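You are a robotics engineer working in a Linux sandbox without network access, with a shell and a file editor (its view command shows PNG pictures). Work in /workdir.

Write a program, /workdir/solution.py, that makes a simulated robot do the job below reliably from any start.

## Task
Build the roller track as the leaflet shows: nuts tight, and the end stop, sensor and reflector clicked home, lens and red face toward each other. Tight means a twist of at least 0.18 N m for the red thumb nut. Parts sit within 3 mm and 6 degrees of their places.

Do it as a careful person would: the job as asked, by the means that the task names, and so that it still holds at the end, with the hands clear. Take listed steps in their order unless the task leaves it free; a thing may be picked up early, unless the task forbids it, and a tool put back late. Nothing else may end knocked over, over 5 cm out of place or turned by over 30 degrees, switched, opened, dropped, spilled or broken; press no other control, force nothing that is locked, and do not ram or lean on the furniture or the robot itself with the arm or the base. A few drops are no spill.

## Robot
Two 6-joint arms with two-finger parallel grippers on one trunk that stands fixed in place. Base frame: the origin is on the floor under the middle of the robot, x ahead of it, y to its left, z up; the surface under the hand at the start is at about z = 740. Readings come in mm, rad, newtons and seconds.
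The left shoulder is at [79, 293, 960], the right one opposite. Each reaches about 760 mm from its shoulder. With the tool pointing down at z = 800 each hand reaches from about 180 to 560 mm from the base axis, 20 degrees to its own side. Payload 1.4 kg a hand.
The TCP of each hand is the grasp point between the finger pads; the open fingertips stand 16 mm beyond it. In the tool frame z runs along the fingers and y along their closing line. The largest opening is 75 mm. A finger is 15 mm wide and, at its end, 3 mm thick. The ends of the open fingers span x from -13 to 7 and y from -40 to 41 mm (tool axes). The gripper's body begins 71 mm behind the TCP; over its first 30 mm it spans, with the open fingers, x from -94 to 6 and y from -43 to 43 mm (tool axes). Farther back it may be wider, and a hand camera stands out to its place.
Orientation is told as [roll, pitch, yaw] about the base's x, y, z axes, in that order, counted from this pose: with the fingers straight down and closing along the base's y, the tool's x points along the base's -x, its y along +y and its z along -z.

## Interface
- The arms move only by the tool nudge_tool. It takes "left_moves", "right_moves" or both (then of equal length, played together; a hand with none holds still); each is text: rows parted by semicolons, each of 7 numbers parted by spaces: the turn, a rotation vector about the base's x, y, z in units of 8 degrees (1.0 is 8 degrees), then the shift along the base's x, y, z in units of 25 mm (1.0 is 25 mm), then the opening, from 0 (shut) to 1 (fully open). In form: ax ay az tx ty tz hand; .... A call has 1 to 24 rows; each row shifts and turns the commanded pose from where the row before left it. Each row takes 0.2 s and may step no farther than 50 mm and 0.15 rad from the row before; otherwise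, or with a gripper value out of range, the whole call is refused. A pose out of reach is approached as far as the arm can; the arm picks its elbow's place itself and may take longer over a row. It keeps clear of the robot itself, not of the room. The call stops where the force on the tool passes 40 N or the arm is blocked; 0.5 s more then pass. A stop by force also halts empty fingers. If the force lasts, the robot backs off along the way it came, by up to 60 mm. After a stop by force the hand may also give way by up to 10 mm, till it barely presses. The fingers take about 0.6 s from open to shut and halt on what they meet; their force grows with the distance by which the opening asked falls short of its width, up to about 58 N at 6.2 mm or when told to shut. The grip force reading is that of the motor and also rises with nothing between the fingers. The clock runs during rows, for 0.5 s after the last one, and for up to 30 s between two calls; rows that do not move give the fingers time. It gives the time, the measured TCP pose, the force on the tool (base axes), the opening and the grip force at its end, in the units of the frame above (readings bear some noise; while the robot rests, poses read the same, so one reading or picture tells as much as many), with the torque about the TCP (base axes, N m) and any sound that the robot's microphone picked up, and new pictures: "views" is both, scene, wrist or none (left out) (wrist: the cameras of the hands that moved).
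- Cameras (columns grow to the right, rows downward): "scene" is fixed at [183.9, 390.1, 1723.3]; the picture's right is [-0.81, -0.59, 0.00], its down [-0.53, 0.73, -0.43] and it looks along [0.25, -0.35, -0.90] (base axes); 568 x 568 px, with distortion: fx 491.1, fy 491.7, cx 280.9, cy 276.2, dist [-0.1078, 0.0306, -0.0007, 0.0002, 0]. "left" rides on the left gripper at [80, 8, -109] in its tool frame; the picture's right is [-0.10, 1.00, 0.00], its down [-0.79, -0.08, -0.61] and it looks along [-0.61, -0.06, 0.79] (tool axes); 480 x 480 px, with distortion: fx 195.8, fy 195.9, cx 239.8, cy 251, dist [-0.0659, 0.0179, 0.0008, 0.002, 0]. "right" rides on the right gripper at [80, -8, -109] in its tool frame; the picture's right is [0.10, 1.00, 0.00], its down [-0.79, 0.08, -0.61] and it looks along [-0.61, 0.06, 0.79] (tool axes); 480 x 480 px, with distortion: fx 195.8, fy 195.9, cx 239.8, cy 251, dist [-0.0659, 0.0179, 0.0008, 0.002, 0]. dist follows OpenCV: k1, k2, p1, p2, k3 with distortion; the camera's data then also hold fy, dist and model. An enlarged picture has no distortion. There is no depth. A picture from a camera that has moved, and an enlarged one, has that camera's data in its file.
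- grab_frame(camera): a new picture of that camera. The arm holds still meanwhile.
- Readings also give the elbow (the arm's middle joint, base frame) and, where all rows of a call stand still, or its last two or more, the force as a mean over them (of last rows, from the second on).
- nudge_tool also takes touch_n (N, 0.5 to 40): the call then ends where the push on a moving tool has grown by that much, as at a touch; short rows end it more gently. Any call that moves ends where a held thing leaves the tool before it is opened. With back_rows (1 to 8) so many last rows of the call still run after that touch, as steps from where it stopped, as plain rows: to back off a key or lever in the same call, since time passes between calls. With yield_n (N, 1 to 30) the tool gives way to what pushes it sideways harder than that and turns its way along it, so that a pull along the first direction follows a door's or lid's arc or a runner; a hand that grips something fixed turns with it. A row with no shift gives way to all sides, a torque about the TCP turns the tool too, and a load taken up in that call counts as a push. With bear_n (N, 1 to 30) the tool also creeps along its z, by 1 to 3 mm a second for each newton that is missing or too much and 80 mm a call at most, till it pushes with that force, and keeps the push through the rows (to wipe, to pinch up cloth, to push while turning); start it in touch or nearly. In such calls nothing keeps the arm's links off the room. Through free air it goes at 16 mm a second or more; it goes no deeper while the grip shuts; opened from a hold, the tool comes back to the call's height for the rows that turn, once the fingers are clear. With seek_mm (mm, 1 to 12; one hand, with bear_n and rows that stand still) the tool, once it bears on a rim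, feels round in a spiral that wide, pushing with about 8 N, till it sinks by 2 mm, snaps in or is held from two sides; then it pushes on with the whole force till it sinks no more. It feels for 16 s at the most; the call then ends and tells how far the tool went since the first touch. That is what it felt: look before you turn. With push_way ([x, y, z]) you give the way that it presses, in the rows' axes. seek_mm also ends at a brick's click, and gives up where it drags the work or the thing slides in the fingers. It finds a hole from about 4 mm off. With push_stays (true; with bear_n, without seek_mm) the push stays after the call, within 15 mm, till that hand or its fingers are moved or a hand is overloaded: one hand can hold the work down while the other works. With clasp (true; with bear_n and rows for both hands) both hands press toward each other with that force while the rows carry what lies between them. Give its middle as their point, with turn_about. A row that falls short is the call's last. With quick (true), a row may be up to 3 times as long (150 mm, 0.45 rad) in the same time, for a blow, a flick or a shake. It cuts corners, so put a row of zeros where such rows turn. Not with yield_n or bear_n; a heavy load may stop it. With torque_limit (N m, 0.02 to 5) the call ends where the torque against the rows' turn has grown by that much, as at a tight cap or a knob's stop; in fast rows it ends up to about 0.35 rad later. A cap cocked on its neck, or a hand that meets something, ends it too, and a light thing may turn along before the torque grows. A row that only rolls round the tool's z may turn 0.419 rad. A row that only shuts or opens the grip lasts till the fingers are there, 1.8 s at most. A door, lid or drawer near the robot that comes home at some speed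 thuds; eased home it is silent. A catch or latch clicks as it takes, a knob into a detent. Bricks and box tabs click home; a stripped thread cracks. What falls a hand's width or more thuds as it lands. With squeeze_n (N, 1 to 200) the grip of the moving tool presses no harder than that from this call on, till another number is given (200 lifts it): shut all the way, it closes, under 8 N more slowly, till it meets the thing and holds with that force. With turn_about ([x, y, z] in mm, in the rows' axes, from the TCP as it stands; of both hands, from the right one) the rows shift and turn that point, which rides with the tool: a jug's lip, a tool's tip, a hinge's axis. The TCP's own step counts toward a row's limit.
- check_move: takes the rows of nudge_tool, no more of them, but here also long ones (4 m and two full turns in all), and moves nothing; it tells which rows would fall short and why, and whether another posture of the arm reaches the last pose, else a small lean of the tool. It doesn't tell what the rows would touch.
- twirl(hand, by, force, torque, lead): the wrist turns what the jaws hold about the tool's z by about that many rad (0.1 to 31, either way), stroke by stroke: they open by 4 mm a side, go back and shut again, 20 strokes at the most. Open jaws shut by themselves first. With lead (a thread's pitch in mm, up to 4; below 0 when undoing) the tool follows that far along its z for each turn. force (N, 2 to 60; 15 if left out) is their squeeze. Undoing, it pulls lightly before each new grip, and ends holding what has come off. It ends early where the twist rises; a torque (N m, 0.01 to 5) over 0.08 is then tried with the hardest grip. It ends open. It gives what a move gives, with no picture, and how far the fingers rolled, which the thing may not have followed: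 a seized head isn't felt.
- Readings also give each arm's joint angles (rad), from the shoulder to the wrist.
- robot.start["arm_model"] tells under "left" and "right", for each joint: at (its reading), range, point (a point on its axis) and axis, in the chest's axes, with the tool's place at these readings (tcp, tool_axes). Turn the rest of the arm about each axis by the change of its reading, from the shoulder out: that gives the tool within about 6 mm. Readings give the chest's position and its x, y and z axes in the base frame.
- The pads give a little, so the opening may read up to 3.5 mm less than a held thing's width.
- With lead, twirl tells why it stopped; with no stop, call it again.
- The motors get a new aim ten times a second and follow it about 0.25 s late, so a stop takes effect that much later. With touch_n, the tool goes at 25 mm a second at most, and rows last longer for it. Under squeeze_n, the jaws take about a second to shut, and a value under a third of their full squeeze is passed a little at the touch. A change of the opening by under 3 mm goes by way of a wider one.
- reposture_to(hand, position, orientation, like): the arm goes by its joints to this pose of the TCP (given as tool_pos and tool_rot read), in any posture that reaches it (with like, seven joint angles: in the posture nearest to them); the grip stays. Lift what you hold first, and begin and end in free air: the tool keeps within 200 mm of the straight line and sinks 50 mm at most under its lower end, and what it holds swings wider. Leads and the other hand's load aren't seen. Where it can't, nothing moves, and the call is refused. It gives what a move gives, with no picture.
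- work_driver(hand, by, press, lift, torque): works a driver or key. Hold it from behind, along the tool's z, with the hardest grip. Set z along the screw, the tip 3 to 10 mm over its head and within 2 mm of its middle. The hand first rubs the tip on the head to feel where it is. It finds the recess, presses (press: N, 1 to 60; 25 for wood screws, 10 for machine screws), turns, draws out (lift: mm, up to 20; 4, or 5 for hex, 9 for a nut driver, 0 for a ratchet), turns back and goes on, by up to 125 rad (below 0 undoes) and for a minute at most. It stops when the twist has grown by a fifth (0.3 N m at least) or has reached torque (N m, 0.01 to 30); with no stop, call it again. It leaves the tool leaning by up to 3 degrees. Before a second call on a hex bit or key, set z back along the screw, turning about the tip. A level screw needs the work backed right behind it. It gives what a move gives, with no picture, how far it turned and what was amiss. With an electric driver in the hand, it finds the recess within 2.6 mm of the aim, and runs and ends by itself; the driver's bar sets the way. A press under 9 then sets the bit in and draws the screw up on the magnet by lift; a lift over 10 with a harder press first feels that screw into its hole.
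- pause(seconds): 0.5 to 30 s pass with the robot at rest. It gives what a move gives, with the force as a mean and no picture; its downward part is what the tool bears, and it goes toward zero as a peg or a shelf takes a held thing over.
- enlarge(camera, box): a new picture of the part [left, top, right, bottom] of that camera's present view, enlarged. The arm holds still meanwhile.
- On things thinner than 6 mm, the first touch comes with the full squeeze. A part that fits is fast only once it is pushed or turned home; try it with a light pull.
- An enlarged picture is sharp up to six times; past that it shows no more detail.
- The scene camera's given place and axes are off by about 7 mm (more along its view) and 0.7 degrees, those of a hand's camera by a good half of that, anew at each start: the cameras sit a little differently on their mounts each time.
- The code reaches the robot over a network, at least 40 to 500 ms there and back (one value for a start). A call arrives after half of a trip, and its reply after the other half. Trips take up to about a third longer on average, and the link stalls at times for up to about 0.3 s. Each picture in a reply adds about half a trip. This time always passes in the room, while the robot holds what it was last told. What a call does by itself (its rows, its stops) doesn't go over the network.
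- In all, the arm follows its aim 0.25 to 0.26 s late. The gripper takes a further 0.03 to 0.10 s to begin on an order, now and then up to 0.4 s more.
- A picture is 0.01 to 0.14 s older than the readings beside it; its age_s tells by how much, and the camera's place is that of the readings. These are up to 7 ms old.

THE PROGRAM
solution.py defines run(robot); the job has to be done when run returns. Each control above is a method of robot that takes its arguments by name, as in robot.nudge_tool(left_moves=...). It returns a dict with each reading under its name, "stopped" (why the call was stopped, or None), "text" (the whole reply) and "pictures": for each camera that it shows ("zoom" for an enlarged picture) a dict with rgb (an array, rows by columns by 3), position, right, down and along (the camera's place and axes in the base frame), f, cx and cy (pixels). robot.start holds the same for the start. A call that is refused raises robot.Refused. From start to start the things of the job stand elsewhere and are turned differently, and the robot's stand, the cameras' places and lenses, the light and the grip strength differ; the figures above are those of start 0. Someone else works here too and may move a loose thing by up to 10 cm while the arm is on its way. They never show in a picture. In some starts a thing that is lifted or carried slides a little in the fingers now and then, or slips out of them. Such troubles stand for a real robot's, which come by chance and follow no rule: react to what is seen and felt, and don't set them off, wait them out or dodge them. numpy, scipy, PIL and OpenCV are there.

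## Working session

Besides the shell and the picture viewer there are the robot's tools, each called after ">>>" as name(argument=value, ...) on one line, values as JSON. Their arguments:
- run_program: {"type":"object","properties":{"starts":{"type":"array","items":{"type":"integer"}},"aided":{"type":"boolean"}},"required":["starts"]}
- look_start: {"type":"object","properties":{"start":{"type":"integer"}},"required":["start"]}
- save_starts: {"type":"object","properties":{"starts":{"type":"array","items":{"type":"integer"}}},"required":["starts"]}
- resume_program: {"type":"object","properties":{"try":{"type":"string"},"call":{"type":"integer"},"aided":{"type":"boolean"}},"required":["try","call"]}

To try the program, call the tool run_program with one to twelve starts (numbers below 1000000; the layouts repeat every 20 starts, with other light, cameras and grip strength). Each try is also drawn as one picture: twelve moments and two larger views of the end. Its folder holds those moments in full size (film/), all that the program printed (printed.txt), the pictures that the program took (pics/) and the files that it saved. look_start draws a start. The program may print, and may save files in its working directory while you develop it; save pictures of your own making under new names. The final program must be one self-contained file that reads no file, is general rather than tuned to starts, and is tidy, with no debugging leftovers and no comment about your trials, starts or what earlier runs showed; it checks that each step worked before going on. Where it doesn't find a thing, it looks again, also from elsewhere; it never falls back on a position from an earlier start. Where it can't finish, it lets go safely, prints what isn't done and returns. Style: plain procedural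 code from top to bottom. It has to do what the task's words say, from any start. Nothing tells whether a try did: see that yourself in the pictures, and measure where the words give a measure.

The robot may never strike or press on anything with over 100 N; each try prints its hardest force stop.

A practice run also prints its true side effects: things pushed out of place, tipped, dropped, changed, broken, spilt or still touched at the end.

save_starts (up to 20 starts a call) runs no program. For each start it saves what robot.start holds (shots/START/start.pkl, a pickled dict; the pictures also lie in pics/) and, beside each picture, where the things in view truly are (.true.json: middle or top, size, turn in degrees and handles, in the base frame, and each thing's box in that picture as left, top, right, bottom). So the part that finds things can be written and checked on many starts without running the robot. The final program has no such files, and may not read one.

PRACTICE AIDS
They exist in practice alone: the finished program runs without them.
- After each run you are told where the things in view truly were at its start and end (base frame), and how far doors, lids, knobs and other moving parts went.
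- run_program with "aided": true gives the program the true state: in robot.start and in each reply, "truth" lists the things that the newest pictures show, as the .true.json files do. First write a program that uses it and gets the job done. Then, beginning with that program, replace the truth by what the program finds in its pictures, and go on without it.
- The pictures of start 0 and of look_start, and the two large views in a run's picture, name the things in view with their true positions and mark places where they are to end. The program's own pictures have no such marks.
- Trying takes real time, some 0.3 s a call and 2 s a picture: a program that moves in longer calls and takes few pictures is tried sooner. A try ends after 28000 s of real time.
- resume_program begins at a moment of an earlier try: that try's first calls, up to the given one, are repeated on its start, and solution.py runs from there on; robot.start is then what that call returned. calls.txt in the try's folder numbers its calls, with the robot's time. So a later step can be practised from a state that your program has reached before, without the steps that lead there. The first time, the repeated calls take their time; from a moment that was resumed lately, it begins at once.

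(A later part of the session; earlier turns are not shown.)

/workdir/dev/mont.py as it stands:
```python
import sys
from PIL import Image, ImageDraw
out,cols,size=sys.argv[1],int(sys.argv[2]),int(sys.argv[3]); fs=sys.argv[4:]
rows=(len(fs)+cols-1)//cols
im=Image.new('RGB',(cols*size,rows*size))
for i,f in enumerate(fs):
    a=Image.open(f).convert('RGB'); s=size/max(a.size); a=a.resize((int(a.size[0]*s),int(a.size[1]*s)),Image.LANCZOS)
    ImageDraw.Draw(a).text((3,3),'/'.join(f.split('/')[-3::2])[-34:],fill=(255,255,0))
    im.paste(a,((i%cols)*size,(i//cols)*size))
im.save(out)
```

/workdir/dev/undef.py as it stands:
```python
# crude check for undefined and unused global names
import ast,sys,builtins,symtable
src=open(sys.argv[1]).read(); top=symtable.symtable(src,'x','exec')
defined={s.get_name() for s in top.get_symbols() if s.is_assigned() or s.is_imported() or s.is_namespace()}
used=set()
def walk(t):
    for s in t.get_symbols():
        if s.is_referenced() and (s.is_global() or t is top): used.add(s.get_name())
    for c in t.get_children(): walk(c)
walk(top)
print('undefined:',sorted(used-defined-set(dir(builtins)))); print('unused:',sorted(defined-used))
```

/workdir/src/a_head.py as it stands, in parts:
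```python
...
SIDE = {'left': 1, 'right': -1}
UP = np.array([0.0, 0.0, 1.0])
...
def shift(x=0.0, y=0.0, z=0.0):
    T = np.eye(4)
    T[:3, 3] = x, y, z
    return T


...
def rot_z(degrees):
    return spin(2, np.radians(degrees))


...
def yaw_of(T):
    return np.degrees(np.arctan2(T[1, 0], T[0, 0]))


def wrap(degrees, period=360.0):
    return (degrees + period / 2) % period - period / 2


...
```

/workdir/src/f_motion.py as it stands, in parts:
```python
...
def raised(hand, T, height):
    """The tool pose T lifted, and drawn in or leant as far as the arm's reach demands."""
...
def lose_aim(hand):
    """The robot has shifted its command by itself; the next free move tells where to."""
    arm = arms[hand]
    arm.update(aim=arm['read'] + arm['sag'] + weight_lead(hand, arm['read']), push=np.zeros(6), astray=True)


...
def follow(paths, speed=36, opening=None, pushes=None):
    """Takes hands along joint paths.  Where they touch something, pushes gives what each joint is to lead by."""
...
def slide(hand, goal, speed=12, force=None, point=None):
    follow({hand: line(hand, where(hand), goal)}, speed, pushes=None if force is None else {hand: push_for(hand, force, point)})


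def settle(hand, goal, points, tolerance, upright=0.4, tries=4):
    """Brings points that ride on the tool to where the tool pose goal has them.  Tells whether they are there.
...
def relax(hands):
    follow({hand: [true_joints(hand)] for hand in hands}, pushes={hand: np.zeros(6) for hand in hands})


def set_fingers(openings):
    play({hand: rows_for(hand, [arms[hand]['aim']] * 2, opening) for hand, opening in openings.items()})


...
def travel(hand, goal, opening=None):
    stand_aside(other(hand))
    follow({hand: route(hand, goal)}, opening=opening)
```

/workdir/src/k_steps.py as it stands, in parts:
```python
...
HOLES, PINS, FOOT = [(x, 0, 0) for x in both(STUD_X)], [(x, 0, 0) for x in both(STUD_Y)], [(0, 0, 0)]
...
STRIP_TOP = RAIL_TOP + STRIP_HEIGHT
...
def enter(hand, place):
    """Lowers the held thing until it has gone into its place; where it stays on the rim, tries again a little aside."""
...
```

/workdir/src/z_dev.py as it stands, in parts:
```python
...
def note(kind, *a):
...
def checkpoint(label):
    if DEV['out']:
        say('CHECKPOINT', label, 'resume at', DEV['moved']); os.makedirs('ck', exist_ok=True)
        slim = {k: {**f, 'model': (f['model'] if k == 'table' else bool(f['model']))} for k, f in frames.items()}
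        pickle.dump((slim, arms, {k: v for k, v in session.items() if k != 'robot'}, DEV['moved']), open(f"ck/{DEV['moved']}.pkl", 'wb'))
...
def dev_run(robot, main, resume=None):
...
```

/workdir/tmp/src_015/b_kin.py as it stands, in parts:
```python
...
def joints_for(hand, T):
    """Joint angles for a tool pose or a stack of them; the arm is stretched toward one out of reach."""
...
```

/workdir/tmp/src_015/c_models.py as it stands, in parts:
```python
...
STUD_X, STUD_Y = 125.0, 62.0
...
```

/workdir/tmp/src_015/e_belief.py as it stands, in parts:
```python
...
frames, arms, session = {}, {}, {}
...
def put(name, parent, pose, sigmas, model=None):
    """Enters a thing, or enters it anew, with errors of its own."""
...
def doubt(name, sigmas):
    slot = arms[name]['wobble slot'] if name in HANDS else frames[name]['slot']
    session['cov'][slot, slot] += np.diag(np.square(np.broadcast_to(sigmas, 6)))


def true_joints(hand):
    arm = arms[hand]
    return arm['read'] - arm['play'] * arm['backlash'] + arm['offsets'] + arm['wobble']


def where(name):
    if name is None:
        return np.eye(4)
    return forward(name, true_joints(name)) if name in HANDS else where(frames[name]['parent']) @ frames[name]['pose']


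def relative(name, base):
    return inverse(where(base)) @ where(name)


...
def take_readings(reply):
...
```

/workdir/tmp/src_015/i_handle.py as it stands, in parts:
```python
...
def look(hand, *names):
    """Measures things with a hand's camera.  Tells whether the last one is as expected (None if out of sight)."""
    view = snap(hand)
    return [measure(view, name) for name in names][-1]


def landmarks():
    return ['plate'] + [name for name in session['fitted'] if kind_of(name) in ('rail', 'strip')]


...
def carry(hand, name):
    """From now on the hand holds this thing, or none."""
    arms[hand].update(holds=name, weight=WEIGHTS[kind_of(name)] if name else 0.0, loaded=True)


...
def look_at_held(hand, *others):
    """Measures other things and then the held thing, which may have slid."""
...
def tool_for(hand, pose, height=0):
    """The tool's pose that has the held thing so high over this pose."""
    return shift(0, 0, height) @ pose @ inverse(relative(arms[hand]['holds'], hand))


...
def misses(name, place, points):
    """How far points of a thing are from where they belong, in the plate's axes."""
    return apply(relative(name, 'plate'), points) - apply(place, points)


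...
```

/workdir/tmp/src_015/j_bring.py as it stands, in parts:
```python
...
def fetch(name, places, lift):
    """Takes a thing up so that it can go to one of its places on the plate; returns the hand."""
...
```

```bash
cd /workdir && cat src/j_bring.py src/k_steps.py src/z_dev.py dev/s4.py dev/r3.py mk.sh lg.sh
```

```text
# ---------------------------------------------------------------- bringing things within reach

STUDS = [(x, y) for x in both(STUD_X) for y in (STUD_Y, -STUD_Y)]
TWIRL_REACH = 475.0
EASY = 1.6


def reach_to(point):
    return min(np.hypot(point[0] - 60, point[1] - y) for y in both(300))


def any_final_grip(name):
    return [(0, hand, grip) for hand in HANDS for grip in final_grips(name)]


def in_the_way(name, goal):
    """The things that a thing would meet on its way over the table to the pose goal."""
    before = room(frames[name]['model'], where(name), [name])
    return [thing for thing, distance in room(swept(name, goal), np.eye(4), [name]).items()
            if distance < min(14, before.get(thing, 1e3) - 1)]


def draw_nearer(name, endings, keep_out):
    """One step toward drawing a far thing in: a stroke, or clearing its way.  Tells whether there was any."""
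    for clearing, (hand, tool, way) in product((False, True), drag_plans(name)):
        lengths = [20, 40, 60, 80]
        enough = next((k for k in lengths if direct_plan(name, endings, shift(*(k - 8) * way) @ where(name), EASY)), 80)
        for length in range(enough, 19, -20):
            goal = shift(*length * way) @ where(name)
            obstacles = in_the_way(name, goal)
            if not obstacles and (clearing or length >= min(enough, 40)):
                drag(hand, name, tool, way, length)
                return True
            if clearing and all(thing in LOOSE and thing not in session['fitted'] for thing in obstacles):
                move_on(obstacles[0], any_final_grip(obstacles[0]), [swept(name, shift(*200 * way) @ where(name)), *keep_out])
                return True
    return False


def move_on(name, endings, keep_out=()):
    """Brings a thing a step nearer to where one of the endings can take it up, and out of the spaces keep_out."""
    beginnings = holds(name, [where(name)], GRIPS[kind_of(name)], 'taken', 20, 2)
    far = not beginnings or beginnings[0][0] > EASY + 0.5
    if far and kind_of(name) in ('strip', 'nut', 'rail') and len(keep_out) < 3 and draw_nearer(name, endings, keep_out):
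        return
    plan = beginnings and (best_spot(name, beginnings, endings, keep_out) or best_spot(name, beginnings, any_final_grip(name), keep_out))
    if not plan:
        raise Trouble(f'there is no way to fetch the {name}')
    hand, grip, spot = plan
    take_up(hand, name, grip)
    set_down(hand, spot)


def fetch(name, places, lift):
    """Takes a thing up so that it can go to one of its places on the plate; returns the hand."""
    for hand in HANDS:
        if arms[hand]['holds'] == name:
            return hand
    for _ in range(12):
        endings = holds(name, [where('plate') @ place for place in places], final_grips(name), 'held', lift, 30)
        if not endings:
            raise Trouble(f'the place of the {name} is out of reach')
        plan = direct_plan(name, endings, where(name), EASY)
        if not plan and kind_of(name) == 'strip' and draw_nearer(name, endings, ()):
            continue
        plan = plan or direct_plan(name, endings, where(name))
        if plan:
            take_up(plan[0], name, plan[1])
            return plan[0]
        move_on(name, endings)
    raise Trouble(f'the {name} does not come within reach')


def plate_goal():
    """The nearest place of the plate where a hand can turn a nut on each stud."""
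    for pull in range(0, 260, 5):
        goal = shift(-pull, 0, 0) @ where('plate')
        if max(reach_to(apply(goal, (*stud, 0))) for stud in STUDS) < TWIRL_REACH:
            break
    return goal


def draw_plate(goal):
    """Draws the plate over the table by its two near studs."""
    start, grips = where('plate'), {}
    for hand in HANDS:
        options = [make_grip((-SIDE[hand] * STUD_X, -STUD_Y, 48), 90, pitch, 6, 6, spare=10) for pitch in range(10, 50, 5)]
        grips[hand] = options[hold_costs(hand, [start, goal], options, 'taken', 40).sum(0).argmin()]['taken']
    for height in (70, 35, 0):
        follow({hand: route(hand, shift(0, 0, height) @ where('plate') @ grips[hand]) for hand in HANDS}, 36 if height > 50 else 12, 26)
        for hand in HANDS:
            if not look(hand, 'plate'):
                raise Trouble('the plate is not where it was')
    set_fingers({hand: 0 for hand in HANDS})
    pushes = {hand: push_for(hand, 7 * unit(goal[:3, 3] - start[:3, 3])) for hand in HANDS}
    for _ in range(12):
        now = where('plate')
        left = gap(goal, now)
        note('plate', left)
        if left[:3] @ unit(goal[:3, 3] - start[:3, 3]) < 5:
            break
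        aim = nudged(now, left * min(1, 40 / np.linalg.norm(left[:2])))
        held = {hand: relative(hand, 'plate') for hand in HANDS}
        paths = {hand: line(hand, where(hand), aim @ inverse(now) @ where(hand)) for hand in HANDS}
        follow(paths, 6, pushes=pushes)
        pushes = {hand: pushes[hand] + 0.6 * (paths[hand][-1] - true_joints(hand)) for hand in HANDS}
        moved = np.mean([where(hand)[:3, 3] - (now @ held[hand])[:3, 3] for hand in HANDS], axis=0)
        lay('plate', inverse(where('table')) @ shift(*moved[:2]) @ now)
        for hand in HANDS:
            look(hand, 'plate')
    relax(HANDS)
    set_fingers({hand: 26 for hand in HANDS})
    relax(HANDS)
    follow({hand: line(hand, where(hand), raised(hand, where(hand), 70)) for hand in HANDS}, 12)
    lay('plate', frames['plate']['pose'])
    for hand in HANDS:
        look(hand, 'plate')


def bring_plate():
    goal = plate_goal()
    for _ in range(12):
        obstacles = [name for name in in_the_way('plate', goal) if name in LOOSE]
        if not obstacles:
            break
        move_on(obstacles[0], any_final_grip(obstacles[0]), [swept('plate', goal)])
    if np.linalg.norm(gap(goal, where('plate'))[:3]) > 8:
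        draw_plate(goal)


# ---------------------------------------------------------------- the leaflet's steps

HOLES, PINS, FOOT = [(x, 0, 0) for x in both(STUD_X)], [(x, 0, 0) for x in both(STUD_Y)], [(0, 0, 0)]
RAIL_TOP = PLATE_TOP + RAIL_HEIGHT
STRIP_TOP = RAIL_TOP + STRIP_HEIGHT
POST_DEPTH = SOCKET_TOP - PLATE_TOP

# For each kind: the points of it that have to meet their places, the height at which they go in, and how well to aim.
ENTRIES = {'rail': (HOLES, STUD_TOP - PLATE_TOP, 1.2), 'strip': (HOLES, STUD_TOP - RAIL_TOP, 1.2),
           'steel': (PINS, 15.5, 1.3), 'orange': (PINS, 15.5, 1.3), 'nut': (FOOT, STUD_TOP - STRIP_TOP, 1.0),
           'stop': ([(x, 0, 0) for x in both(25)], POST_DEPTH, 1.0), 'sensor': (FOOT, POST_DEPTH, 1.0), 'reflector': (FOOT, POST_DEPTH, 1.0)}
SEARCH = ((0, 0), (0, 0), (-1.5, 0), (1.5, 0), (0, -1.5), (0, 1.5), (-3, 0), (3, 0))


def height_of(name, place):
    """How high the highest of a thing's meeting points is above its place."""
    return misses(name, place, ENTRIES[kind_of(name)][0])[:, 2].max()


def enter(hand, place):
    """Lowers the held thing until it has gone into its place; where it stays on the rim, tries again a little aside."""
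    name = arms[hand]['holds']
    points, entry, tolerance = ENTRIES[kind_of(name)]
    for offset in SEARCH:
        aim = shift(*offset) @ place
        line_up(hand, aim, points, entry + 4, tolerance)
        slide(hand, tool_for(hand, where('plate') @ aim, entry - 6), 3, force=-2 * UP)
        look_at_held(hand, *landmarks())
        note('pressed', name, misses(name, place, points))
        if height_of(name, place) < entry - 4:
            return
        slide(hand, shift(0, 0, entry + 6 - height_of(name, place)) @ where(hand), 6)
    raise Trouble(f'the {name} does not go in')


def push_home(hand, place):
    name = arms[hand]['holds']
    if height_of(name, place) > 20:
        slide(hand, tool_for(hand, where('plate') @ place, 8), 6, force=-1 * UP)
    for force in (3, 6, 10):
        slide(hand, tool_for(hand, where('plate') @ place), 4, force=-force * UP)
        look_at_held(hand, *landmarks())
        note('home', name, force, misses(name, place, ENTRIES[kind_of(name)][0]))
        if height_of(name, place) < 2:
            return
    raise Trouble(f'the {name} does not go home')


def click_home(hand, place):
    name = arms[hand]['holds']
    session['clicked'] = False
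    for force in (6, 12, 18, 24, 30):
        slide(hand, tool_for(hand, where('plate') @ place), 4, force=-force * UP, point=where(name)[:3, 3])
        look_at_held(hand, *landmarks())
        note('home', name, force, misses(name, place, ENTRIES[kind_of(name)][0]), arms[hand]['force'], session['clicked'])
        if session['clicked']:
            return
    raise Trouble(f'the {name} does not click')


def screw_on(hand, place):
    name = arms[hand]['holds']
    line_up(hand, place, FOOT, STUD_TOP - STRIP_TOP + 4, 1.0)
    checkpoint(name + ' over')
    slide(hand, tool_for(hand, where('plate') @ place, 8), 3, force=-2 * UP)
    look_at_held(hand, *landmarks())
    note('pressed', name, misses(name, place, FOOT))
    relax([hand])
    for _ in range(5):
        reply = take_readings(session['robot'].twirl(hand=hand, by=20, lead=1.0, torque=0.25))
        lose_aim(hand)
        arms[hand]['opening'] = arms[hand]['width']
        tie(name, 'plate')
        put(name, 'plate', place @ shift(0, 0, 6), (1, 1, 5, 0.01, 0.01, 0.1))
        look(hand, *landmarks(), name)
        note('twirled', name, misses(name, place, FOOT), arms[hand]['width'], relative(hand, 'plate')[:3, 3] - place[:3, 3])
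        if reply['stopped']:
            break
    raise KeyError


def fit_part(name, places):
    """Fetches a part and fits it in one of its places, which are all as good as each other."""
    kind = kind_of(name)
    entry = ENTRIES[kind][1]
    hand = fetch(name, places, entry + 10)
    place = min(places, key=lambda place: strain(hand, tool_for(hand, where('plate') @ place)))
    travel(hand, raised(hand, tool_for(hand, where('plate') @ place, entry), 22))
    look_at_held(hand, *landmarks())
    checkpoint(name + ' held')
    if kind == 'nut':
        screw_on(hand, place)
    else:
        enter(hand, place)
        (click_home if kind in ('stop', 'sensor', 'reflector') else push_home)(hand, place)
    let_go(hand, 'plate')
    seen = look(hand, *landmarks(), name)
    note('FITTED', name, seen, misses(name, place, ENTRIES[kind][0]))
    if not seen or np.abs(misses(name, place, ENTRIES[kind][0])).max() > 3.5:
        raise Trouble(f'the {name} has not stayed in its place')
    put(name, 'plate', place, (0.6, 0.6, 0.3, 0.004, 0.004, 0.004))
    session['fitted'].append(name)
    checkpoint(name + ' fitted')


def leaflet():
    """The parts in the leaflet's order: each one's kind and its places in the plate's frame."""
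    def places(x, y, z, turns):
        return [shift(x, y, z) @ rot_z(turn) for turn in turns]

    steps = [('rail', places(0, y, PLATE_TOP, (0, 180))) for y in (STUD_Y, -STUD_Y)]
    steps += [('steel', places(NOTCHES[k], 0, 39.5, both(90))) for k in (5, 3, 2, 1, 0)]
    steps += [('orange', places(NOTCHES[k], 0, 39.5, both(90))) for k in (6, 4)]
    steps += [('strip', places(0, y, RAIL_TOP, (0, 180))) for y in (STUD_Y, -STUD_Y)]
    steps += [('nut', places(x, y, STRIP_TOP, range(0, 360, 15))) for x, y in STUDS]
    return steps + [('stop', places(SLOT_X, 0, PLATE_TOP, both(90))), ('sensor', places(SOCKET_X, -SOCKET_Y, PLATE_TOP, [90])),
                    ('reflector', places(SOCKET_X, SOCKET_Y, PLATE_TOP, [-90]))]


def next_part(kind, place):
    """The part of a kind to take next: one that a hand holds, or else one that is near at hand and near its place."""
    def effort(name):
        point = where(name)[:3, 3]
        return -1 if frames[name]['parent'] in HANDS else reach_to(point) + 0.5 * np.linalg.norm(point - (where('plate') @ place)[:3, 3])

    return min((name for name in things(kind) if name not in session['fitted']), key=effort)


def recover():
    """Brings the hands into free air after a trouble."""
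    for hand in HANDS:
        name = arms[hand]['holds']
        if name and arms[hand]['width'] < arms[hand]['grip']['width'] - 6:
            carry(hand, None)
            lay(name, shift(*where(name)[:2, 3]) @ rot_z(yaw_of(where(name))))
            find_again(hand, name)


def persist(step, *arguments):
    for tries_left in range(4, -1, -1):
        try:
            return step(*arguments)
        except Trouble as trouble:
            note('TROUBLE', trouble)
            if not tries_left:
                raise
            recover()


def build():
    for kind, places in leaflet()[len(session['fitted']):]:
        persist(fit_part, next_part(kind, places[0]), places)


import pickle, time, traceback, os
np.set_printoptions(precision=2, suppress=True, linewidth=200)
DEV = {'calls': 0, 'log': [], 'time': 0, 'pics': 0, 'last': None, 'out': None, 'rec': [], 'moved': 0, 'fits': [], 'usual': set()}
def say(*a):
    line = f"{DEV['calls']:4d} {DEV['time']:6.1f} " + ' '.join(str(x) for x in a)
    if DEV['out']: DEV['out'].write(line + '\n'); DEV['out'].flush()
def dev_overlay(view, name, fit):
    if DEV['last'] is None or DEV['last'][0] is not view:
        dev_flush()
        DEV['last'] = [view, cv2.resize(view['rgb'].astype(np.uint8)[..., ::-1], (720, 720), interpolation=cv2.INTER_CUBIC), DEV['pics']]
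        DEV['pics'] += 1
    im, k = DEV['last'][1], 720 / view['size'][0]
    if name in frames and frames[name]['model']:
        pts = edge_samples(view, frames[name]['model'], fit['pose'], surroundings(view, name), 6)[0]
        for x, y in np.round((project(view, apply(fit['pose'], pts)) + .5) * k - .5).astype(int):
            if 0 <= x < 720 and 0 <= y < 720: im[y:y + 2, x:x + 2] = (0, 255, 0) if fit['share'] >= 0.6 and fit['support'] >= 0.3 else (255, 0, 255)
    return DEV['last'][2]
def dev_flush():
    if DEV['last'] is not None:
        os.makedirs('ov', exist_ok=True); cv2.imwrite(f"ov/{DEV['last'][2]:04d}.jpg", DEV['last'][1], [cv2.IMWRITE_JPEG_QUALITY, 85])
def note(kind, *a):
    if not DEV['out'] or kind == 'map': return
    if kind == 'fit':
        view, name, fit = a
        if 'fitted' in session:
            say('  fit', name, 'ov%d' % dev_overlay(view, name, fit), 'share %.2f sup %.2f n %d surprise %.1f slack %d' % (fit['share'], fit['support'], fit['count'], fit['surprise'], fit['slack']))
    elif kind == 'arrive':
        hand, before, goal, pushes = a; arm = arms[hand]
        DEV['log'].append((DEV['calls'], hand, before, goal, true_joints(hand), arm['aim'].copy(), arm['read'].copy(), arm['way'].copy(), bool(pushes)))
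        say('  arrive', hand[0], 'push' if pushes else 'free', 'move', np.round(gap(forward(hand, goal), forward(hand, before))[:3]), 'off', gap(where(hand), forward(hand, goal))[:3], 'dq', np.round(1000 * (true_joints(hand) - goal)).astype(int), 'F', arm['force'])
    elif kind == 'held': say(kind, a[0], a[1][:3, 3], np.round(Rotation.from_matrix(a[1][:3, :3]).as_euler('xyz', degrees=True), 1))
    elif kind == 'candidate': say(kind, a[0], '%.2f' % a[1], a[2][:2, 3], np.array(a[3]))
    else: say(kind, *[np.round(x, 2).tolist() if isinstance(x, np.ndarray) else x for x in a])
def checkpoint(label):
    if DEV['out']:
        say('CHECKPOINT', label, 'resume at', DEV['moved']); os.makedirs('ck', exist_ok=True)
        slim = {k: {**f, 'model': (f['model'] if k == 'table' else bool(f['model']))} for k, f in frames.items()}
        pickle.dump((slim, arms, {k: v for k, v in session.items() if k != 'robot'}, DEV['moved']), open(f"ck/{DEV['moved']}.pkl", 'wb'))
def dev_load(robot):
    import glob
    q = np.r_[read_joints(robot.start, 'left'), read_joints(robot.start, 'right')]
    def far(path):
        a = pickle.load(open(path, 'rb'))[1]
        return np.abs(np.r_[a['left']['read'], a['right']['read']] - q).max()
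    path = min(sorted(glob.glob('/workdir/runs/*/ck/*.pkl'), reverse=True), key=lambda p: round(far(p), 5))
    f, a, s, calls = pickle.load(open(path, 'rb'))
    frames.clear(); frames.update({k: {**v, 'model': v['model'] if k == 'table' else MODELS[kind_of(k)] if v['model'] else None} for k, v in f.items()})
    arms.update(a); session.update(s); DEV['calls'] = DEV['moved'] = calls; DEV['path'] = path
    say('LOADED', path, far(path))
class Counted:
    def __init__(s, robot): s.robot, s.start = robot, robot.start
    def __getattr__(s, k):
        def f(**kw):
            r = getattr(s.robot, k)(**kw); DEV['calls'] += 1; DEV['time'] = r.get('time_s', DEV['time'])
            if 'time_s' in r and 'left_tool_pos' in r: DEV['moved'] = DEV['calls']
            DEV['rec'].append((DEV['calls'], k, kw, {a: b for a, b in r.items() if a != 'pictures'}))
            extra = [l for l in r['text'].split('\n') if l.strip() and not l.startswith(('left_', 'right_', 'chest', 'time_s')) and 'joints allow a turn' not in l]
            if k not in ('grab_frame', 'enlarge') and (k != 'nudge_tool' or set(kw) - {'left_moves', 'right_moves'} or not set(extra) <= DEV['usual']):
                say('CALL', k, {a: b if 'moves' not in a else b.count(';') + 1 for a, b in kw.items()}, '->', r['stopped'], '|', ' / '.join(extra)[:600], [x for x in r if not x.startswith(('left_', 'right_', 'chest')) and 'joints allow' not in x and x not in ('time_s', 'text', 'stopped', 'pictures')])
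            return r
        return f
_fit_model = fit_model
def fit_model(view, model, guess, spread, others):
    fit = _fit_model(view, model, guess, spread, others)
    if DEV['out'] and DEV['calls'] > 21:
        key = lambda m: next((k for k, v in MODELS.items() if v is m), m)
        DEV['fits'].append((DEV['calls'], view['hand'], session['casts'][view['hand']], key(model), guess, spread.astype(np.float32), [(key(m), T.astype(np.float32)) for m, T in others], {k: v for k, v in fit.items() if k != 'information'}))
    return fit
def dev_run(robot, main, resume=None):
    DEV['out'] = open('log.txt', 'w'); t = time.time()
    robot = Counted(robot)
    try:
        if resume:
            dev_load(robot); session['robot'] = robot
        main(robot)
    except Exception:
        say(traceback.format_exc()); print(traceback.format_exc()[-150:])
    dev_flush(); pickle.dump(DEV['log'], open('arrive.pkl', 'wb')); pickle.dump(DEV['rec'], open('rec.pkl', 'wb')); pickle.dump(DEV['fits'], open('fits.pkl', 'wb')); print('real %.0f s' % (time.time() - t))
def main(robot):
    begin(robot); find_everything()
    checkpoint('surveyed')
    persist(bring_plate)
    checkpoint('plate')
    build()
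    say('ALL DONE')
def run(robot): dev_run(robot, main)
def screw_on(hand, place):
    name = arms[hand]['holds']
    line_up(hand, place, FOOT, STUD_TOP - STRIP_TOP + 4, 1.0)
    slide(hand, tool_for(hand, where('plate') @ place, 5), 3, force=-2 * UP)
    look_at_held(hand, *landmarks())
    note('pressed', name, misses(name, place, FOOT))
    relax([hand])
    checkpoint(name + ' on')
    for by in (3,6,12,20,20):
        reply = take_readings(session['robot'].twirl(hand=hand, by=by, lead=1.0, torque=0.25))
        lose_aim(hand)
        arms[hand]['opening'] = arms[hand]['width']
        tie(name, 'plate')
        put(name, 'plate', place @ shift(0, 0, 4), (0.5, 0.5, 3, 0.01, 0.01, 0.1))
        look(hand, *landmarks(), name)
        note('twirled', name, misses(name, place, FOOT), arms[hand]['width'], relative(hand, 'plate')[:3, 3] - place[:3, 3], arms[hand]['read'], reply['right_wrist_torque'])
    raise KeyError
def main(robot):
    doubt('plate',(1,1,2,0.01,0.01,0.005)); doubt('table',(0,0,2,0,0,0))
    places=[shift(STUD_X,STUD_Y,STRIP_TOP)@rot_z(t) for t in range(0,360,15)]
    name='nut 2'; hand=fetch(name,places,20)
    place=min(places,key=lambda p: abs(-SIDE[hand]*joints_for(hand,tool_for(hand,where('plate')@p))[5]+1.5))
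    travel(hand, raised(hand, tool_for(hand, where('plate') @ place, 12), 22))
    look_at_held(hand, *landmarks())
    screw_on(hand,place)
def run(robot): dev_run(robot, main, True)
#!/bin/bash
cd /workdir && cat src/[a-z]_*.py dev/$1.py > solution.py && python -c "import ast;ast.parse(open('solution.py').read())" && python dev/undef.py solution.py
#!/bin/bash
# lg.sh RUN [from] [to]
awk -v a=${2:-0} -v b=${3:-99999} '!($1+0>0) || ($1>=a && $1<=b)' /workdir/runs/$1*/log.txt | grep -v -e '  arrive' -e '  fit' -e candidate -e ' held .* \[' -e '^  *[~^]' | sed "s/np.float64//g; s/, 'final.*}/}/; s/'//g" | cut -c1-${W:-200}
```

```bash
cd /workdir && W=330 ./lg.sh 021 | tail -40; echo ------; W=330 ./lg.sh 022 | tail -40; cat runs/022_start3/printed.txt | tail -20
```

```text
 285    0.0 LOADED /workdir/runs/019_start3/ck/285.pkl 0.0013095095103416998
 285    0.0 take right nut 2 {pitch: 0, width: 25.4, opening: 37.4} [408.67, -141.27, 739.15] 0.0
 295  470.8 miss nut 2 [0.57, -0.05, 1.35, 0.01, -0.0, -0.0]
 296  472.1 width nut 2 24.2
 301  483.2 CHECKPOINT nut 2 held resume at 300
 304  486.5 line nut 2 16.0 [[0.42, -0.18, -2.54]]
 304  486.5 CHECKPOINT nut 2 over resume at 303
 306  488.6 pressed nut 2 [[0.93, 1.18, 5.24]]
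 308  516.2 CALL twirl {hand: right, by: 20, lead: 1.0, torque: 0.25} -> the arm has no room for the strokes | fingers rolled: 0.052 / strokes: 3 / stopped: the arm has no room for the strokes [fingers rolled, strokes]
 309  516.2 twirled nut 2 [[0.24, 0.6, 6.11]] 24.6 [4.77, 0.58, 11.0]
 309  516.2 Traceback (most recent call last):
  File "solution.py", line 2056, in dev_run
    main(robot)
  File "solution.py", line 2063, in main
  File "solution.py", line 1919, in fit_part
    screw_on(hand, place)
  File "solution.py", line 1906, in screw_on
    raise KeyError
KeyError

------
 285    0.0 LOADED /workdir/runs/019_start3/ck/285.pkl 0.0009279465471196957
 285    0.0 take right nut 2 {pitch: 0, width: 25.4, opening: 37.4} [408.67, -141.27, 739.15] 0.0
 296  471.9 miss nut 2 [1.04, -0.55, 0.2, 0.01, -0.01, 0.01]
 297  473.2 width nut 2 24.4
 306  484.8 line nut 2 16.0 [[1.57, -1.27, -0.54]]
 310  488.6 line nut 2 16.0 [[0.54, 1.0, -0.89]]
 312  491.2 pressed nut 2 [[1.09, 2.23, 10.74]]
 313  492.9 CHECKPOINT nut 2 on resume at 313
 314  500.9 CALL twirl {hand: right, by: 3, lead: 1.0, torque: 0.25} -> None | fingers rolled: 3.002 / strokes: 2 [fingers rolled, strokes]
 315  500.9 twirled nut 2 [[-0.0, 0.0, 4.0]] 38.8 [0.64, 5.25, 30.14] [0.47, 0.96, 1.01, 1.21, 1.6, 1.39] [0.01, 0.05, 0.04]
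 316  505.8 CALL twirl {hand: right, by: 6, lead: 1.0, torque: 0.25} -> the jaws are shut, and hold nothing | fingers rolled: 0.0 / strokes: 0 / stopped: the jaws are shut, and hold nothing [fingers rolled, strokes]
 317  505.8 twirled nut 2 [[-0.0, 0.0, 4.0]] 0.0 [0.21, 6.28, 28.01] [0.47, 0.96, 1.02, 1.19, 1.6, 1.39] [0.02, 0.04, 0.07]
 318  508.5 CALL twirl {hand: right, by: 12, lead: 1.0, torque: 0.25} -> the jaws are shut, and hold nothing | fingers rolled: 0.0 / strokes: 0 / stopped: the jaws are shut, and hold nothing [fingers rolled, strokes]
 319  508.5 twirled nut 2 [[-0.0, -0.0, 4.0]] 0.0 [0.26, 6.36, 28.05] [0.47, 0.96, 1.02, 1.19, 1.6, 1.39] [0.05, 0.02, 0.05]
 320  511.3 CALL twirl {hand: right, by: 20, lead: 1.0, torque: 0.25} -> the jaws are shut, and hold nothing | fingers rolled: 0.0 / strokes: 0 / stopped: the jaws are shut, and hold nothing [fingers rolled, strokes]
 321  511.3 twirled nut 2 [[-0.0, -0.0, 4.0]] 0.0 [0.3, 6.39, 28.09] [0.47, 0.96, 1.02, 1.19, 1.6, 1.39] [0.05, 0.03, 0.01]
 322  514.0 CALL twirl {hand: right, by: 20, lead: 1.0, torque: 0.25} -> the jaws are shut, and hold nothing | fingers rolled: 0.0 / strokes: 0 / stopped: the jaws are shut, and hold nothing [fingers rolled, strokes]
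 323  514.0 twirled nut 2 [[-0.0, -0.0, 4.0]] 0.0 [0.38, 6.46, 28.12] [0.47, 0.96, 1.02, 1.19, 1.6, 1.39] [0.01, 0.02, 0.04]
 323  514.0 Traceback (most recent call last):
  File "solution.py", line 2056, in dev_run
    main(robot)
  File "solution.py", line 2084, in main
    screw_on(hand,place)
  File "solution.py", line 2076, in screw_on
    raise KeyError
KeyError

on.py", line 2084, in main
    screw_on(hand,place)
    ~~~~~~~~^^^^^^^^^^^^
  File "solution.py", line 2076, in screw_on
    raise KeyError
KeyError

real 76 s
```

```bash
cd /workdir && cat > dev/r3.py <<'EOF'
def screw_on(hand, place):
    name = arms[hand]['holds']
    enter(hand, place)
    slide(hand, tool_for(hand, where('plate') @ place, 5), 3, force=-2 * UP)
    look_at_held(hand, *landmarks())
    note('pressed', name, misses(name, place, FOOT))
    relax([hand])
    checkpoint(name + ' on')
    seat = relative(hand, name)
    for by in (3,6,12,20,20):
        reply = take_readings(session['robot'].twirl(hand=hand, by=by, lead=1.0, torque=0.25))
        lose_aim(hand)
        carry(hand, None)
        arms[hand]['opening'] = arms[hand]['width']
        put(name, 'plate', place @ shift(0, 0, 3), (0.3, 0.3, 3, 0.003, 0.003, 0.1))
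        look(hand, *landmarks(), name)
        note('twirled', name, misses(name, place, FOOT), arms[hand]['width'], relative(hand, 'plate')[:3, 3] - place[:3, 3], arms[hand]['read'], reply['right_wrist_torque'])
        if reply['stopped']: break
        goal = where(name) @ seat
        set_fingers({hand: 45})
        d = np.radians(wrap(yaw_of(goal) - yaw_of(where(hand))))
        now = where(name) @ rot_z(-np.degrees(d)) @ seat
        slide(hand, now)
        settle(hand, now, [(0, 0, 11)], 1.2, upright=1)
        note('centred', relative(hand, 'plate')[:3, 3] - place[:3, 3], arms[hand]['read'])
    raise KeyError
def main(robot):
    doubt('plate',(1,1,2,0.01,0.01,0.005)); doubt('table',(0,0,2,0,0,0))
    places=[shift(STUD_X,STUD_Y,STRIP_TOP)@rot_z(t) for t in range(0,360,15)]
    name='nut 2'; hand=fetch(name,places,20)
    place=min(places,key=lambda p: abs(-SIDE[hand]*joints_for(hand,tool_for(hand,where('plate')@p))[5]+1.5))
    travel(hand, raised(hand, tool_for(hand, where('plate') @ place, 12), 22))
    look_at_held(hand, *landmarks())
    screw_on(hand,place)
def run(robot): dev_run(robot, main, True)
EOF
./mk.sh r3
```

```text
undefined: []
unused: ['bear', 'begin', 'bring_plate', 'build', 'find_everything', 'on_table', 'run', 'sigmas_of']
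```

>>> resume_program(try="019_start3", call=285)

```text
start 3: the program ran to its end; ended at 562 s after 63 calls; force stops 0; side effects: track nut2 is still touched; picture: runs/023_start3/film.png
truly, at the start (base frame, mm): notched rail middle [620.0, 411.0, 757.0], turned -80.0 degrees; guide strip middle [614.0, -284.0, 746.0], turned -85.0 degrees; notched rail middle [732.0, 413.0, 757.0], turned -91.0 degrees; guide strip middle [689.0, -302.0, 746.0], turned -84.0 degrees; steel roller middle [470.0, 443.0, 760.0], turned -101.0 degrees; steel roller middle [483.0, 514.0, 760.0], turned -101.0 degrees; steel roller middle [444.0, 302.0, 760.0], turned -101.0 degrees; steel roller middle [463.0, 408.0, 760.0], turned -101.0 degrees; orange roller middle [450.0, 337.0, 760.0], turned -101.0 degrees; steel roller middle [457.0, 373.0, 760.0], turned -101.0 degrees; orange roller middle [477.0, 478.0, 760.0], turned -101.0 degrees; red thumb nut middle [405.0, -258.0, 747.0], turned 15.0 degrees; red thumb nut middle [417.0, -99.0, 747.0], turned -89.0 degrees; red thumb nut middle [549.0, -430.0, 747.0], turned 40.0 degrees; red thumb nut middle [543.0, -221.0, 747.0], turned -170.0 degrees; end stop middle [475.0, -305.0, 776.0], turned -90.0 degrees
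truly, at the end (base frame, mm): notched rail middle [453.0, 73.0, 769.0], turned 90.0 degrees; guide strip middle [452.0, 74.0, 792.0], turned 90.0 degrees; notched rail middle [329.0, 71.0, 767.0], turned 90.0 degrees; guide strip middle [689.0, -302.0, 746.0], turned -84.0 degrees; steel roller middle [470.0, 443.0, 760.0], turned -101.0 degrees; steel roller middle [483.0, 514.0, 760.0], turned -101.0 degrees; steel roller middle [444.0, 302.0, 760.0], turned -101.0 degrees; steel roller middle [463.0, 408.0, 760.0], turned -101.0 degrees; orange roller middle [450.0, 337.0, 760.0], turned -101.0 degrees; steel roller middle [457.0, 373.0, 760.0], turned -101.0 degrees; orange roller middle [477.0, 478.0, 760.0], turned -101.0 degrees; red thumb nut middle [405.0, -258.0, 747.0], turned 15.0 degrees; red thumb nut middle [453.0, -52.0, 811.0], turned 99.0 degrees; red thumb nut middle [549.0, -430.0, 747.0], turned 40.0 degrees; red thumb nut middle [357.0, -284.0, 747.0], turned 13.0 degrees; yellow sensor middle [771.0, -244.0, 779.0], turned -18.0 degrees
on.py", line 2093, in main
    screw_on(hand,place)
    ~~~~~~~~^^^^^^^^^^^^
  File "solution.py", line 2085, in screw_on
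    raise KeyError
KeyError

real 128 s
```

```bash
cd /workdir && W=330 ./lg.sh 023 | head -50; cat runs/023_start3/calls.txt | tail -32 | cut -c1-200
```

```text
 285    0.0 LOADED /workdir/runs/019_start3/ck/285.pkl 0.0009279465471196957
 285    0.0 take right nut 2 {pitch: 0, width: 25.4, opening: 37.4} [408.67, -141.27, 739.15] 0.0
 296  471.9 miss nut 2 [-0.28, 0.83, 0.16, -0.01, 0.01, -0.02]
 297  473.2 width nut 2 24.4
 306  484.6 line nut 2 16.0 [[0.24, -0.29, -1.48]]
 308  486.9 pressed nut 2 [[0.86, 1.4, 11.1]]
 311  490.0 line nut 2 16.0 [[-0.43, -0.43, -1.29]]
 313  492.3 pressed nut 2 [[-0.21, 0.36, 10.96]]
 319  498.9 line nut 2 16.0 [[0.25, -0.33, -2.83]]
 321  501.3 pressed nut 2 [[-1.99, 0.91, 10.98]]
 326  506.6 line nut 2 16.0 [[0.57, 0.31, -1.24]]
 328  508.9 pressed nut 2 [[2.59, 2.27, 11.42]]
 333  514.5 line nut 2 16.0 [[-0.32, -0.17, -3.12]]
 335  516.7 pressed nut 2 [[-0.97, -1.05, 5.28]]
 337  518.2 pressed nut 2 [[-0.89, -1.04, 5.27]]
 338  519.8 CHECKPOINT nut 2 on resume at 338
 339  527.7 CALL twirl {hand: right, by: 3, lead: 1.0, torque: 0.25} -> None | fingers rolled: 3.002 / strokes: 2 [fingers rolled, strokes]
 340  527.7 twirled nut 2 [[-0.01, 0.18, 5.98]] 39.4 [-2.25, 7.25, 22.66] [0.48, 1.05, 0.87, 1.29, 1.62, 1.36] [0.06, 0.07, 0.05]
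 346  535.8 centred [1.34, 0.67, 24.1] [0.45, 0.89, 1.18, 1.05, 1.53, 1.33]
 347  561.7 CALL twirl {hand: right, by: 6, lead: 1.0, torque: 0.25} -> the arm has no room for the strokes | fingers rolled: 0.052 / strokes: 3 / stopped: the arm has no room for the strokes [fingers rolled, strokes]
 348  561.7 twirled nut 2 [[2.4, -0.11, 3.92]] 24.5 [2.75, -0.41, 14.15] [0.45, 0.78, 1.42, 0.93, 1.53, 2.05] [-0.09, 0.06, 0.0]
 348  561.7 Traceback (most recent call last):
  File "solution.py", line 2056, in dev_run
    main(robot)
  File "solution.py", line 2093, in main
    screw_on(hand,place)
  File "solution.py", line 2085, in screw_on
    raise KeyError
KeyError

317 497.9 s nudge_tool
318 498.9 s nudge_tool
319 499.2 s grab_frame
320 501.3 s nudge_tool
321 501.5 s grab_frame
322 503.3 s nudge_tool
323 504.4 s nudge_tool
324 505.5 s nudge_tool
325 506.6 s nudge_tool
326 506.8 s grab_frame
327 508.9 s nudge_tool
328 509.1 s grab_frame
329 510.9 s nudge_tool
330 512.2 s nudge_tool
331 513.3 s nudge_tool
332 514.5 s nudge_tool
333 514.7 s grab_frame
334 516.7 s nudge_tool
335 516.9 s grab_frame
336 518.2 s nudge_tool
337 518.4 s grab_frame
338 519.8 s nudge_tool
339 527.7 s twirl
340 527.9 s grab_frame
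341 529.4 s nudge_tool
342 531.1 s nudge_tool
343 532.4 s nudge_tool
344 533.5 s nudge_tool
345 534.6 s nudge_tool
346 535.8 s nudge_tool
347 561.7 s twirl
348 561.9 s grab_frame
```

```bash
cd /workdir && cat > dev/r4.py <<'EOF'
def main(robot):
    hand, name = 'right', 'nut 2'
    place = shift(STUD_X,STUD_Y,STRIP_TOP)
    start = relative(hand, 'plate')
    note('start', start[:3, 3] - place[:3, 3], arms[hand]['read'])
    for by in (12,20,20):
        reply = take_readings(session['robot'].twirl(hand=hand, by=by, lead=1.0, torque=0.25))
        lose_aim(hand)
        carry(hand, None)
        arms[hand]['opening'] = arms[hand]['width']
        put(name, 'plate', place @ shift(0, 0, 3), (0.3, 0.3, 3, 0.003, 0.003, 0.1))
        look(hand, *landmarks(), name)
        note('twirled', name, misses(name, place, FOOT), arms[hand]['width'], relative(hand, 'plate')[:3, 3] - place[:3, 3], arms[hand]['read'], reply['right_wrist_torque'])
        if reply['stopped']: break
        set_fingers({hand: 48})
        now = where('plate') @ shift(0,0,misses(name, place, FOOT)[0,2]-5.5) @ start
        d = np.degrees(joints_for(hand, now)[5] - true_joints(hand)[5])
        path = [joints_for(hand, now @ rot_z(-d*k/20)) for k in range(20,-1,-1)]
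        follow({hand: path})
        look(hand, *landmarks(), name)
        settle(hand, now, [(0, 0, 11)], 1.2, upright=1)
        note('centred', misses(name, place, FOOT), relative(hand, 'plate')[:3, 3] - place[:3, 3], arms[hand]['read'])
def run(robot): dev_run(robot, main, True)
EOF
./mk.sh r4; python dev/mont.py tmp/m.png 3 600 runs/023_start3/ov/0011.jpg runs/023_start3/ov/0016.jpg runs/023_start3/ov/0018.jpg; ls runs/023_start3/ov; grep -n "fit nut" runs/023_start3/log.txt
```

```text
undefined: []
unused: ['bear', 'begin', 'bring_plate', 'build', 'find_everything', 'on_table', 'run', 'sigmas_of', 'wrap']
0000.jpg
0001.jpg
0002.jpg
0003.jpg
0004.jpg
0005.jpg
0006.jpg
0007.jpg
0008.jpg
0009.jpg
0010.jpg
0011.jpg
0012.jpg
0013.jpg
0014.jpg
0015.jpg
0016.jpg
5: 289  463.3   fit nut 2 ov0 share 0.91 sup 0.87 n 22 surprise 0.2 slack 0
7: 291  465.4   fit nut 2 ov1 share 1.00 sup 1.00 n 22 surprise 0.8 slack 0
16: 299  475.3   fit nut 2 ov2 share 1.00 sup 1.00 n 14 surprise 0.7 slack 0
23: 301  479.2   fit nut 2 ov3 share 0.92 sup 0.93 n 13 surprise 0.0 slack 0
33: 306  484.6   fit nut 2 ov4 share 0.93 sup 0.93 n 14 surprise 0.1 slack 0
41: 308  486.9   fit nut 2 ov5 share 1.00 sup 1.00 n 13 surprise 0.0 slack 0
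50: 311  490.0   fit nut 2 ov6 share 0.93 sup 0.93 n 14 surprise 0.1 slack 0
58: 313  492.3   fit nut 2 ov7 share 1.00 sup 1.00 n 12 surprise 0.0 slack 0
70: 319  498.9   fit nut 2 ov8 share 1.00 sup 1.00 n 13 surprise 0.0 slack 0
78: 321  501.3   fit nut 2 ov9 share 0.92 sup 0.92 n 13 surprise 0.2 slack 0
89: 326  506.6   fit nut 2 ov10 share 0.92 sup 0.93 n 13 surprise 0.0 slack 0
97: 328  508.9   fit nut 2 ov11 share 0.92 sup 0.93 n 13 surprise 0.1 slack 0
108: 333  514.5   fit nut 2 ov12 share 1.00 sup 1.00 n 12 surprise 0.0 slack 0
116: 335  516.7   fit nut 2 ov13 share 0.92 sup 0.91 n 12 surprise 0.1 slack 0
124: 337  518.2   fit nut 2 ov14 share 0.92 sup 0.92 n 13 surprise 0.2 slack 0
134: 340  527.7   fit nut 2 ov15 share 0.87 sup 0.84 n 23 surprise 0.8 slack 0
147: 348  561.7   fit nut 2 ov16 share 0.83 sup 0.84 n 12 surprise 0.9 slack 10Traceback (most recent call last):
  File "/workdir/dev/mont.py", line 7, in <module>
    a=Image.open(f).convert('RGB'); s=size/max(a.size); a=a.resize((int(a.size[0]*s),int(a.size[1]*s)),Image.LANCZOS)
      ~~~~~~~~~~^^^
    fp = builtins.open(filename, "rb")
FileNotFoundError: [Errno 2] No such file or directory: 'runs/023_start3/ov/0018.jpg'
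```

>>> resume_program(try="023_start3", call=338)

```text
start 3: the program ran to its end; ended at 635 s after 12 calls; force stops 0; side effects: track nut2 is still touched; picture: runs/024_start3/film.png
truly, at the start (base frame, mm): notched rail middle [620.0, 411.0, 757.0], turned -80.0 degrees; guide strip middle [614.0, -284.0, 746.0], turned -85.0 degrees; notched rail middle [732.0, 413.0, 757.0], turned -91.0 degrees; guide strip middle [689.0, -302.0, 746.0], turned -84.0 degrees; steel roller middle [470.0, 443.0, 760.0], turned -101.0 degrees; steel roller middle [483.0, 514.0, 760.0], turned -101.0 degrees; steel roller middle [444.0, 302.0, 760.0], turned -101.0 degrees; steel roller middle [463.0, 408.0, 760.0], turned -101.0 degrees; orange roller middle [450.0, 337.0, 760.0], turned -101.0 degrees; steel roller middle [457.0, 373.0, 760.0], turned -101.0 degrees; orange roller middle [477.0, 478.0, 760.0], turned -101.0 degrees; red thumb nut middle [405.0, -258.0, 747.0], turned 15.0 degrees; red thumb nut middle [417.0, -99.0, 747.0], turned -89.0 degrees; red thumb nut middle [549.0, -430.0, 747.0], turned 40.0 degrees; red thumb nut middle [543.0, -221.0, 747.0], turned -170.0 degrees; end stop middle [475.0, -305.0, 776.0], turned -90.0 degrees
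truly, at the end (base frame, mm): notched rail middle [453.0, 73.0, 769.0], turned 90.0 degrees; guide strip middle [453.0, 74.0, 792.0], turned 91.0 degrees; notched rail middle [330.0, 71.0, 767.0], turned 91.0 degrees; guide strip middle [689.0, -302.0, 746.0], turned -84.0 degrees; steel roller middle [470.0, 443.0, 760.0], turned -101.0 degrees; steel roller middle [483.0, 514.0, 760.0], turned -101.0 degrees; steel roller middle [444.0, 302.0, 760.0], turned -101.0 degrees; steel roller middle [463.0, 408.0, 760.0], turned -101.0 degrees; orange roller middle [450.0, 337.0, 760.0], turned -101.0 degrees; steel roller middle [457.0, 373.0, 760.0], turned -101.0 degrees; orange roller middle [477.0, 478.0, 760.0], turned -101.0 degrees; red thumb nut middle [405.0, -258.0, 747.0], turned 15.0 degrees; red thumb nut middle [454.0, -52.0, 810.0], turned -115.0 degrees; red thumb nut middle [549.0, -430.0, 747.0], turned 40.0 degrees; red thumb nut middle [357.0, -284.0, 747.0], turned 13.0 degrees; yellow sensor middle [771.0, -244.0, 779.0], turned -18.0 degrees
real 97 s
```

```bash
cd /workdir && W=330 ./lg.sh 024 | head -50; ls runs/024_start3/pics runs/024_start3/ov; python - <<'EOF'
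import cv2,glob,numpy as np
fs=['runs/023_start3/ov/0011.jpg','runs/023_start3/ov/0014.jpg','runs/023_start3/ov/0015.jpg']+sorted(glob.glob('runs/024_start3/ov/*.jpg'))[:3]
ims=[cv2.resize(cv2.imread(f)[280:480,260:460],(500,500),interpolation=cv2.INTER_CUBIC) for f in fs]
while len(ims)<6: ims.append(ims[0]*0)
cv2.imwrite('tmp/m.png',np.vstack([np.hstack(ims[:3]),np.hstack(ims[3:])]))
EOF
```

```text
 338    0.0 LOADED /workdir/runs/023_start3/ck/338.pkl 0.0014403719481196064
 338    0.0 start [-2.25, -0.74, 24.57] [0.67, 0.92, 1.12, 1.14, 1.62, -1.44]
 339  586.6 CALL twirl {hand: right, by: 12, lead: 1.0, torque: 0.25} -> None | fingers rolled: 3.456 / strokes: 4 [fingers rolled, strokes]
 340  586.6 twirled nut 2 [[0.11, -0.48, 6.29]] 74.8 [1.56, 0.44, 2.15] [0.48, 0.84, 1.36, 0.97, 1.62, 2.05] [-0.03, 0.03, -0.01]
 348  603.4 centred [[0.17, -0.55, 6.48]] [-1.51, -1.11, 25.09] [0.66, 0.88, 1.19, 1.08, 1.6, -1.45]
 349  634.6 CALL twirl {hand: right, by: 20, lead: 1.0, torque: 0.25} -> the arm has no room for the strokes | fingers rolled: 3.368 / strokes: 5 / stopped: the arm has no room for the strokes [fingers rolled, strokes]
 350  634.6 twirled nut 2 [[0.15, -0.32, 6.23]] 24.6 [6.37, -0.62, 14.41] [0.46, 0.79, 1.41, 0.95, 1.6, 2.05] [-0.04, 0.07, 0.02]
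runs/024_start3/ov:
0000.jpg
0001.jpg
0002.jpg

runs/024_start3/pics:
387_right.json
387_right.png
391_right.json
391_right.png
398_right.json
398_right.png
```

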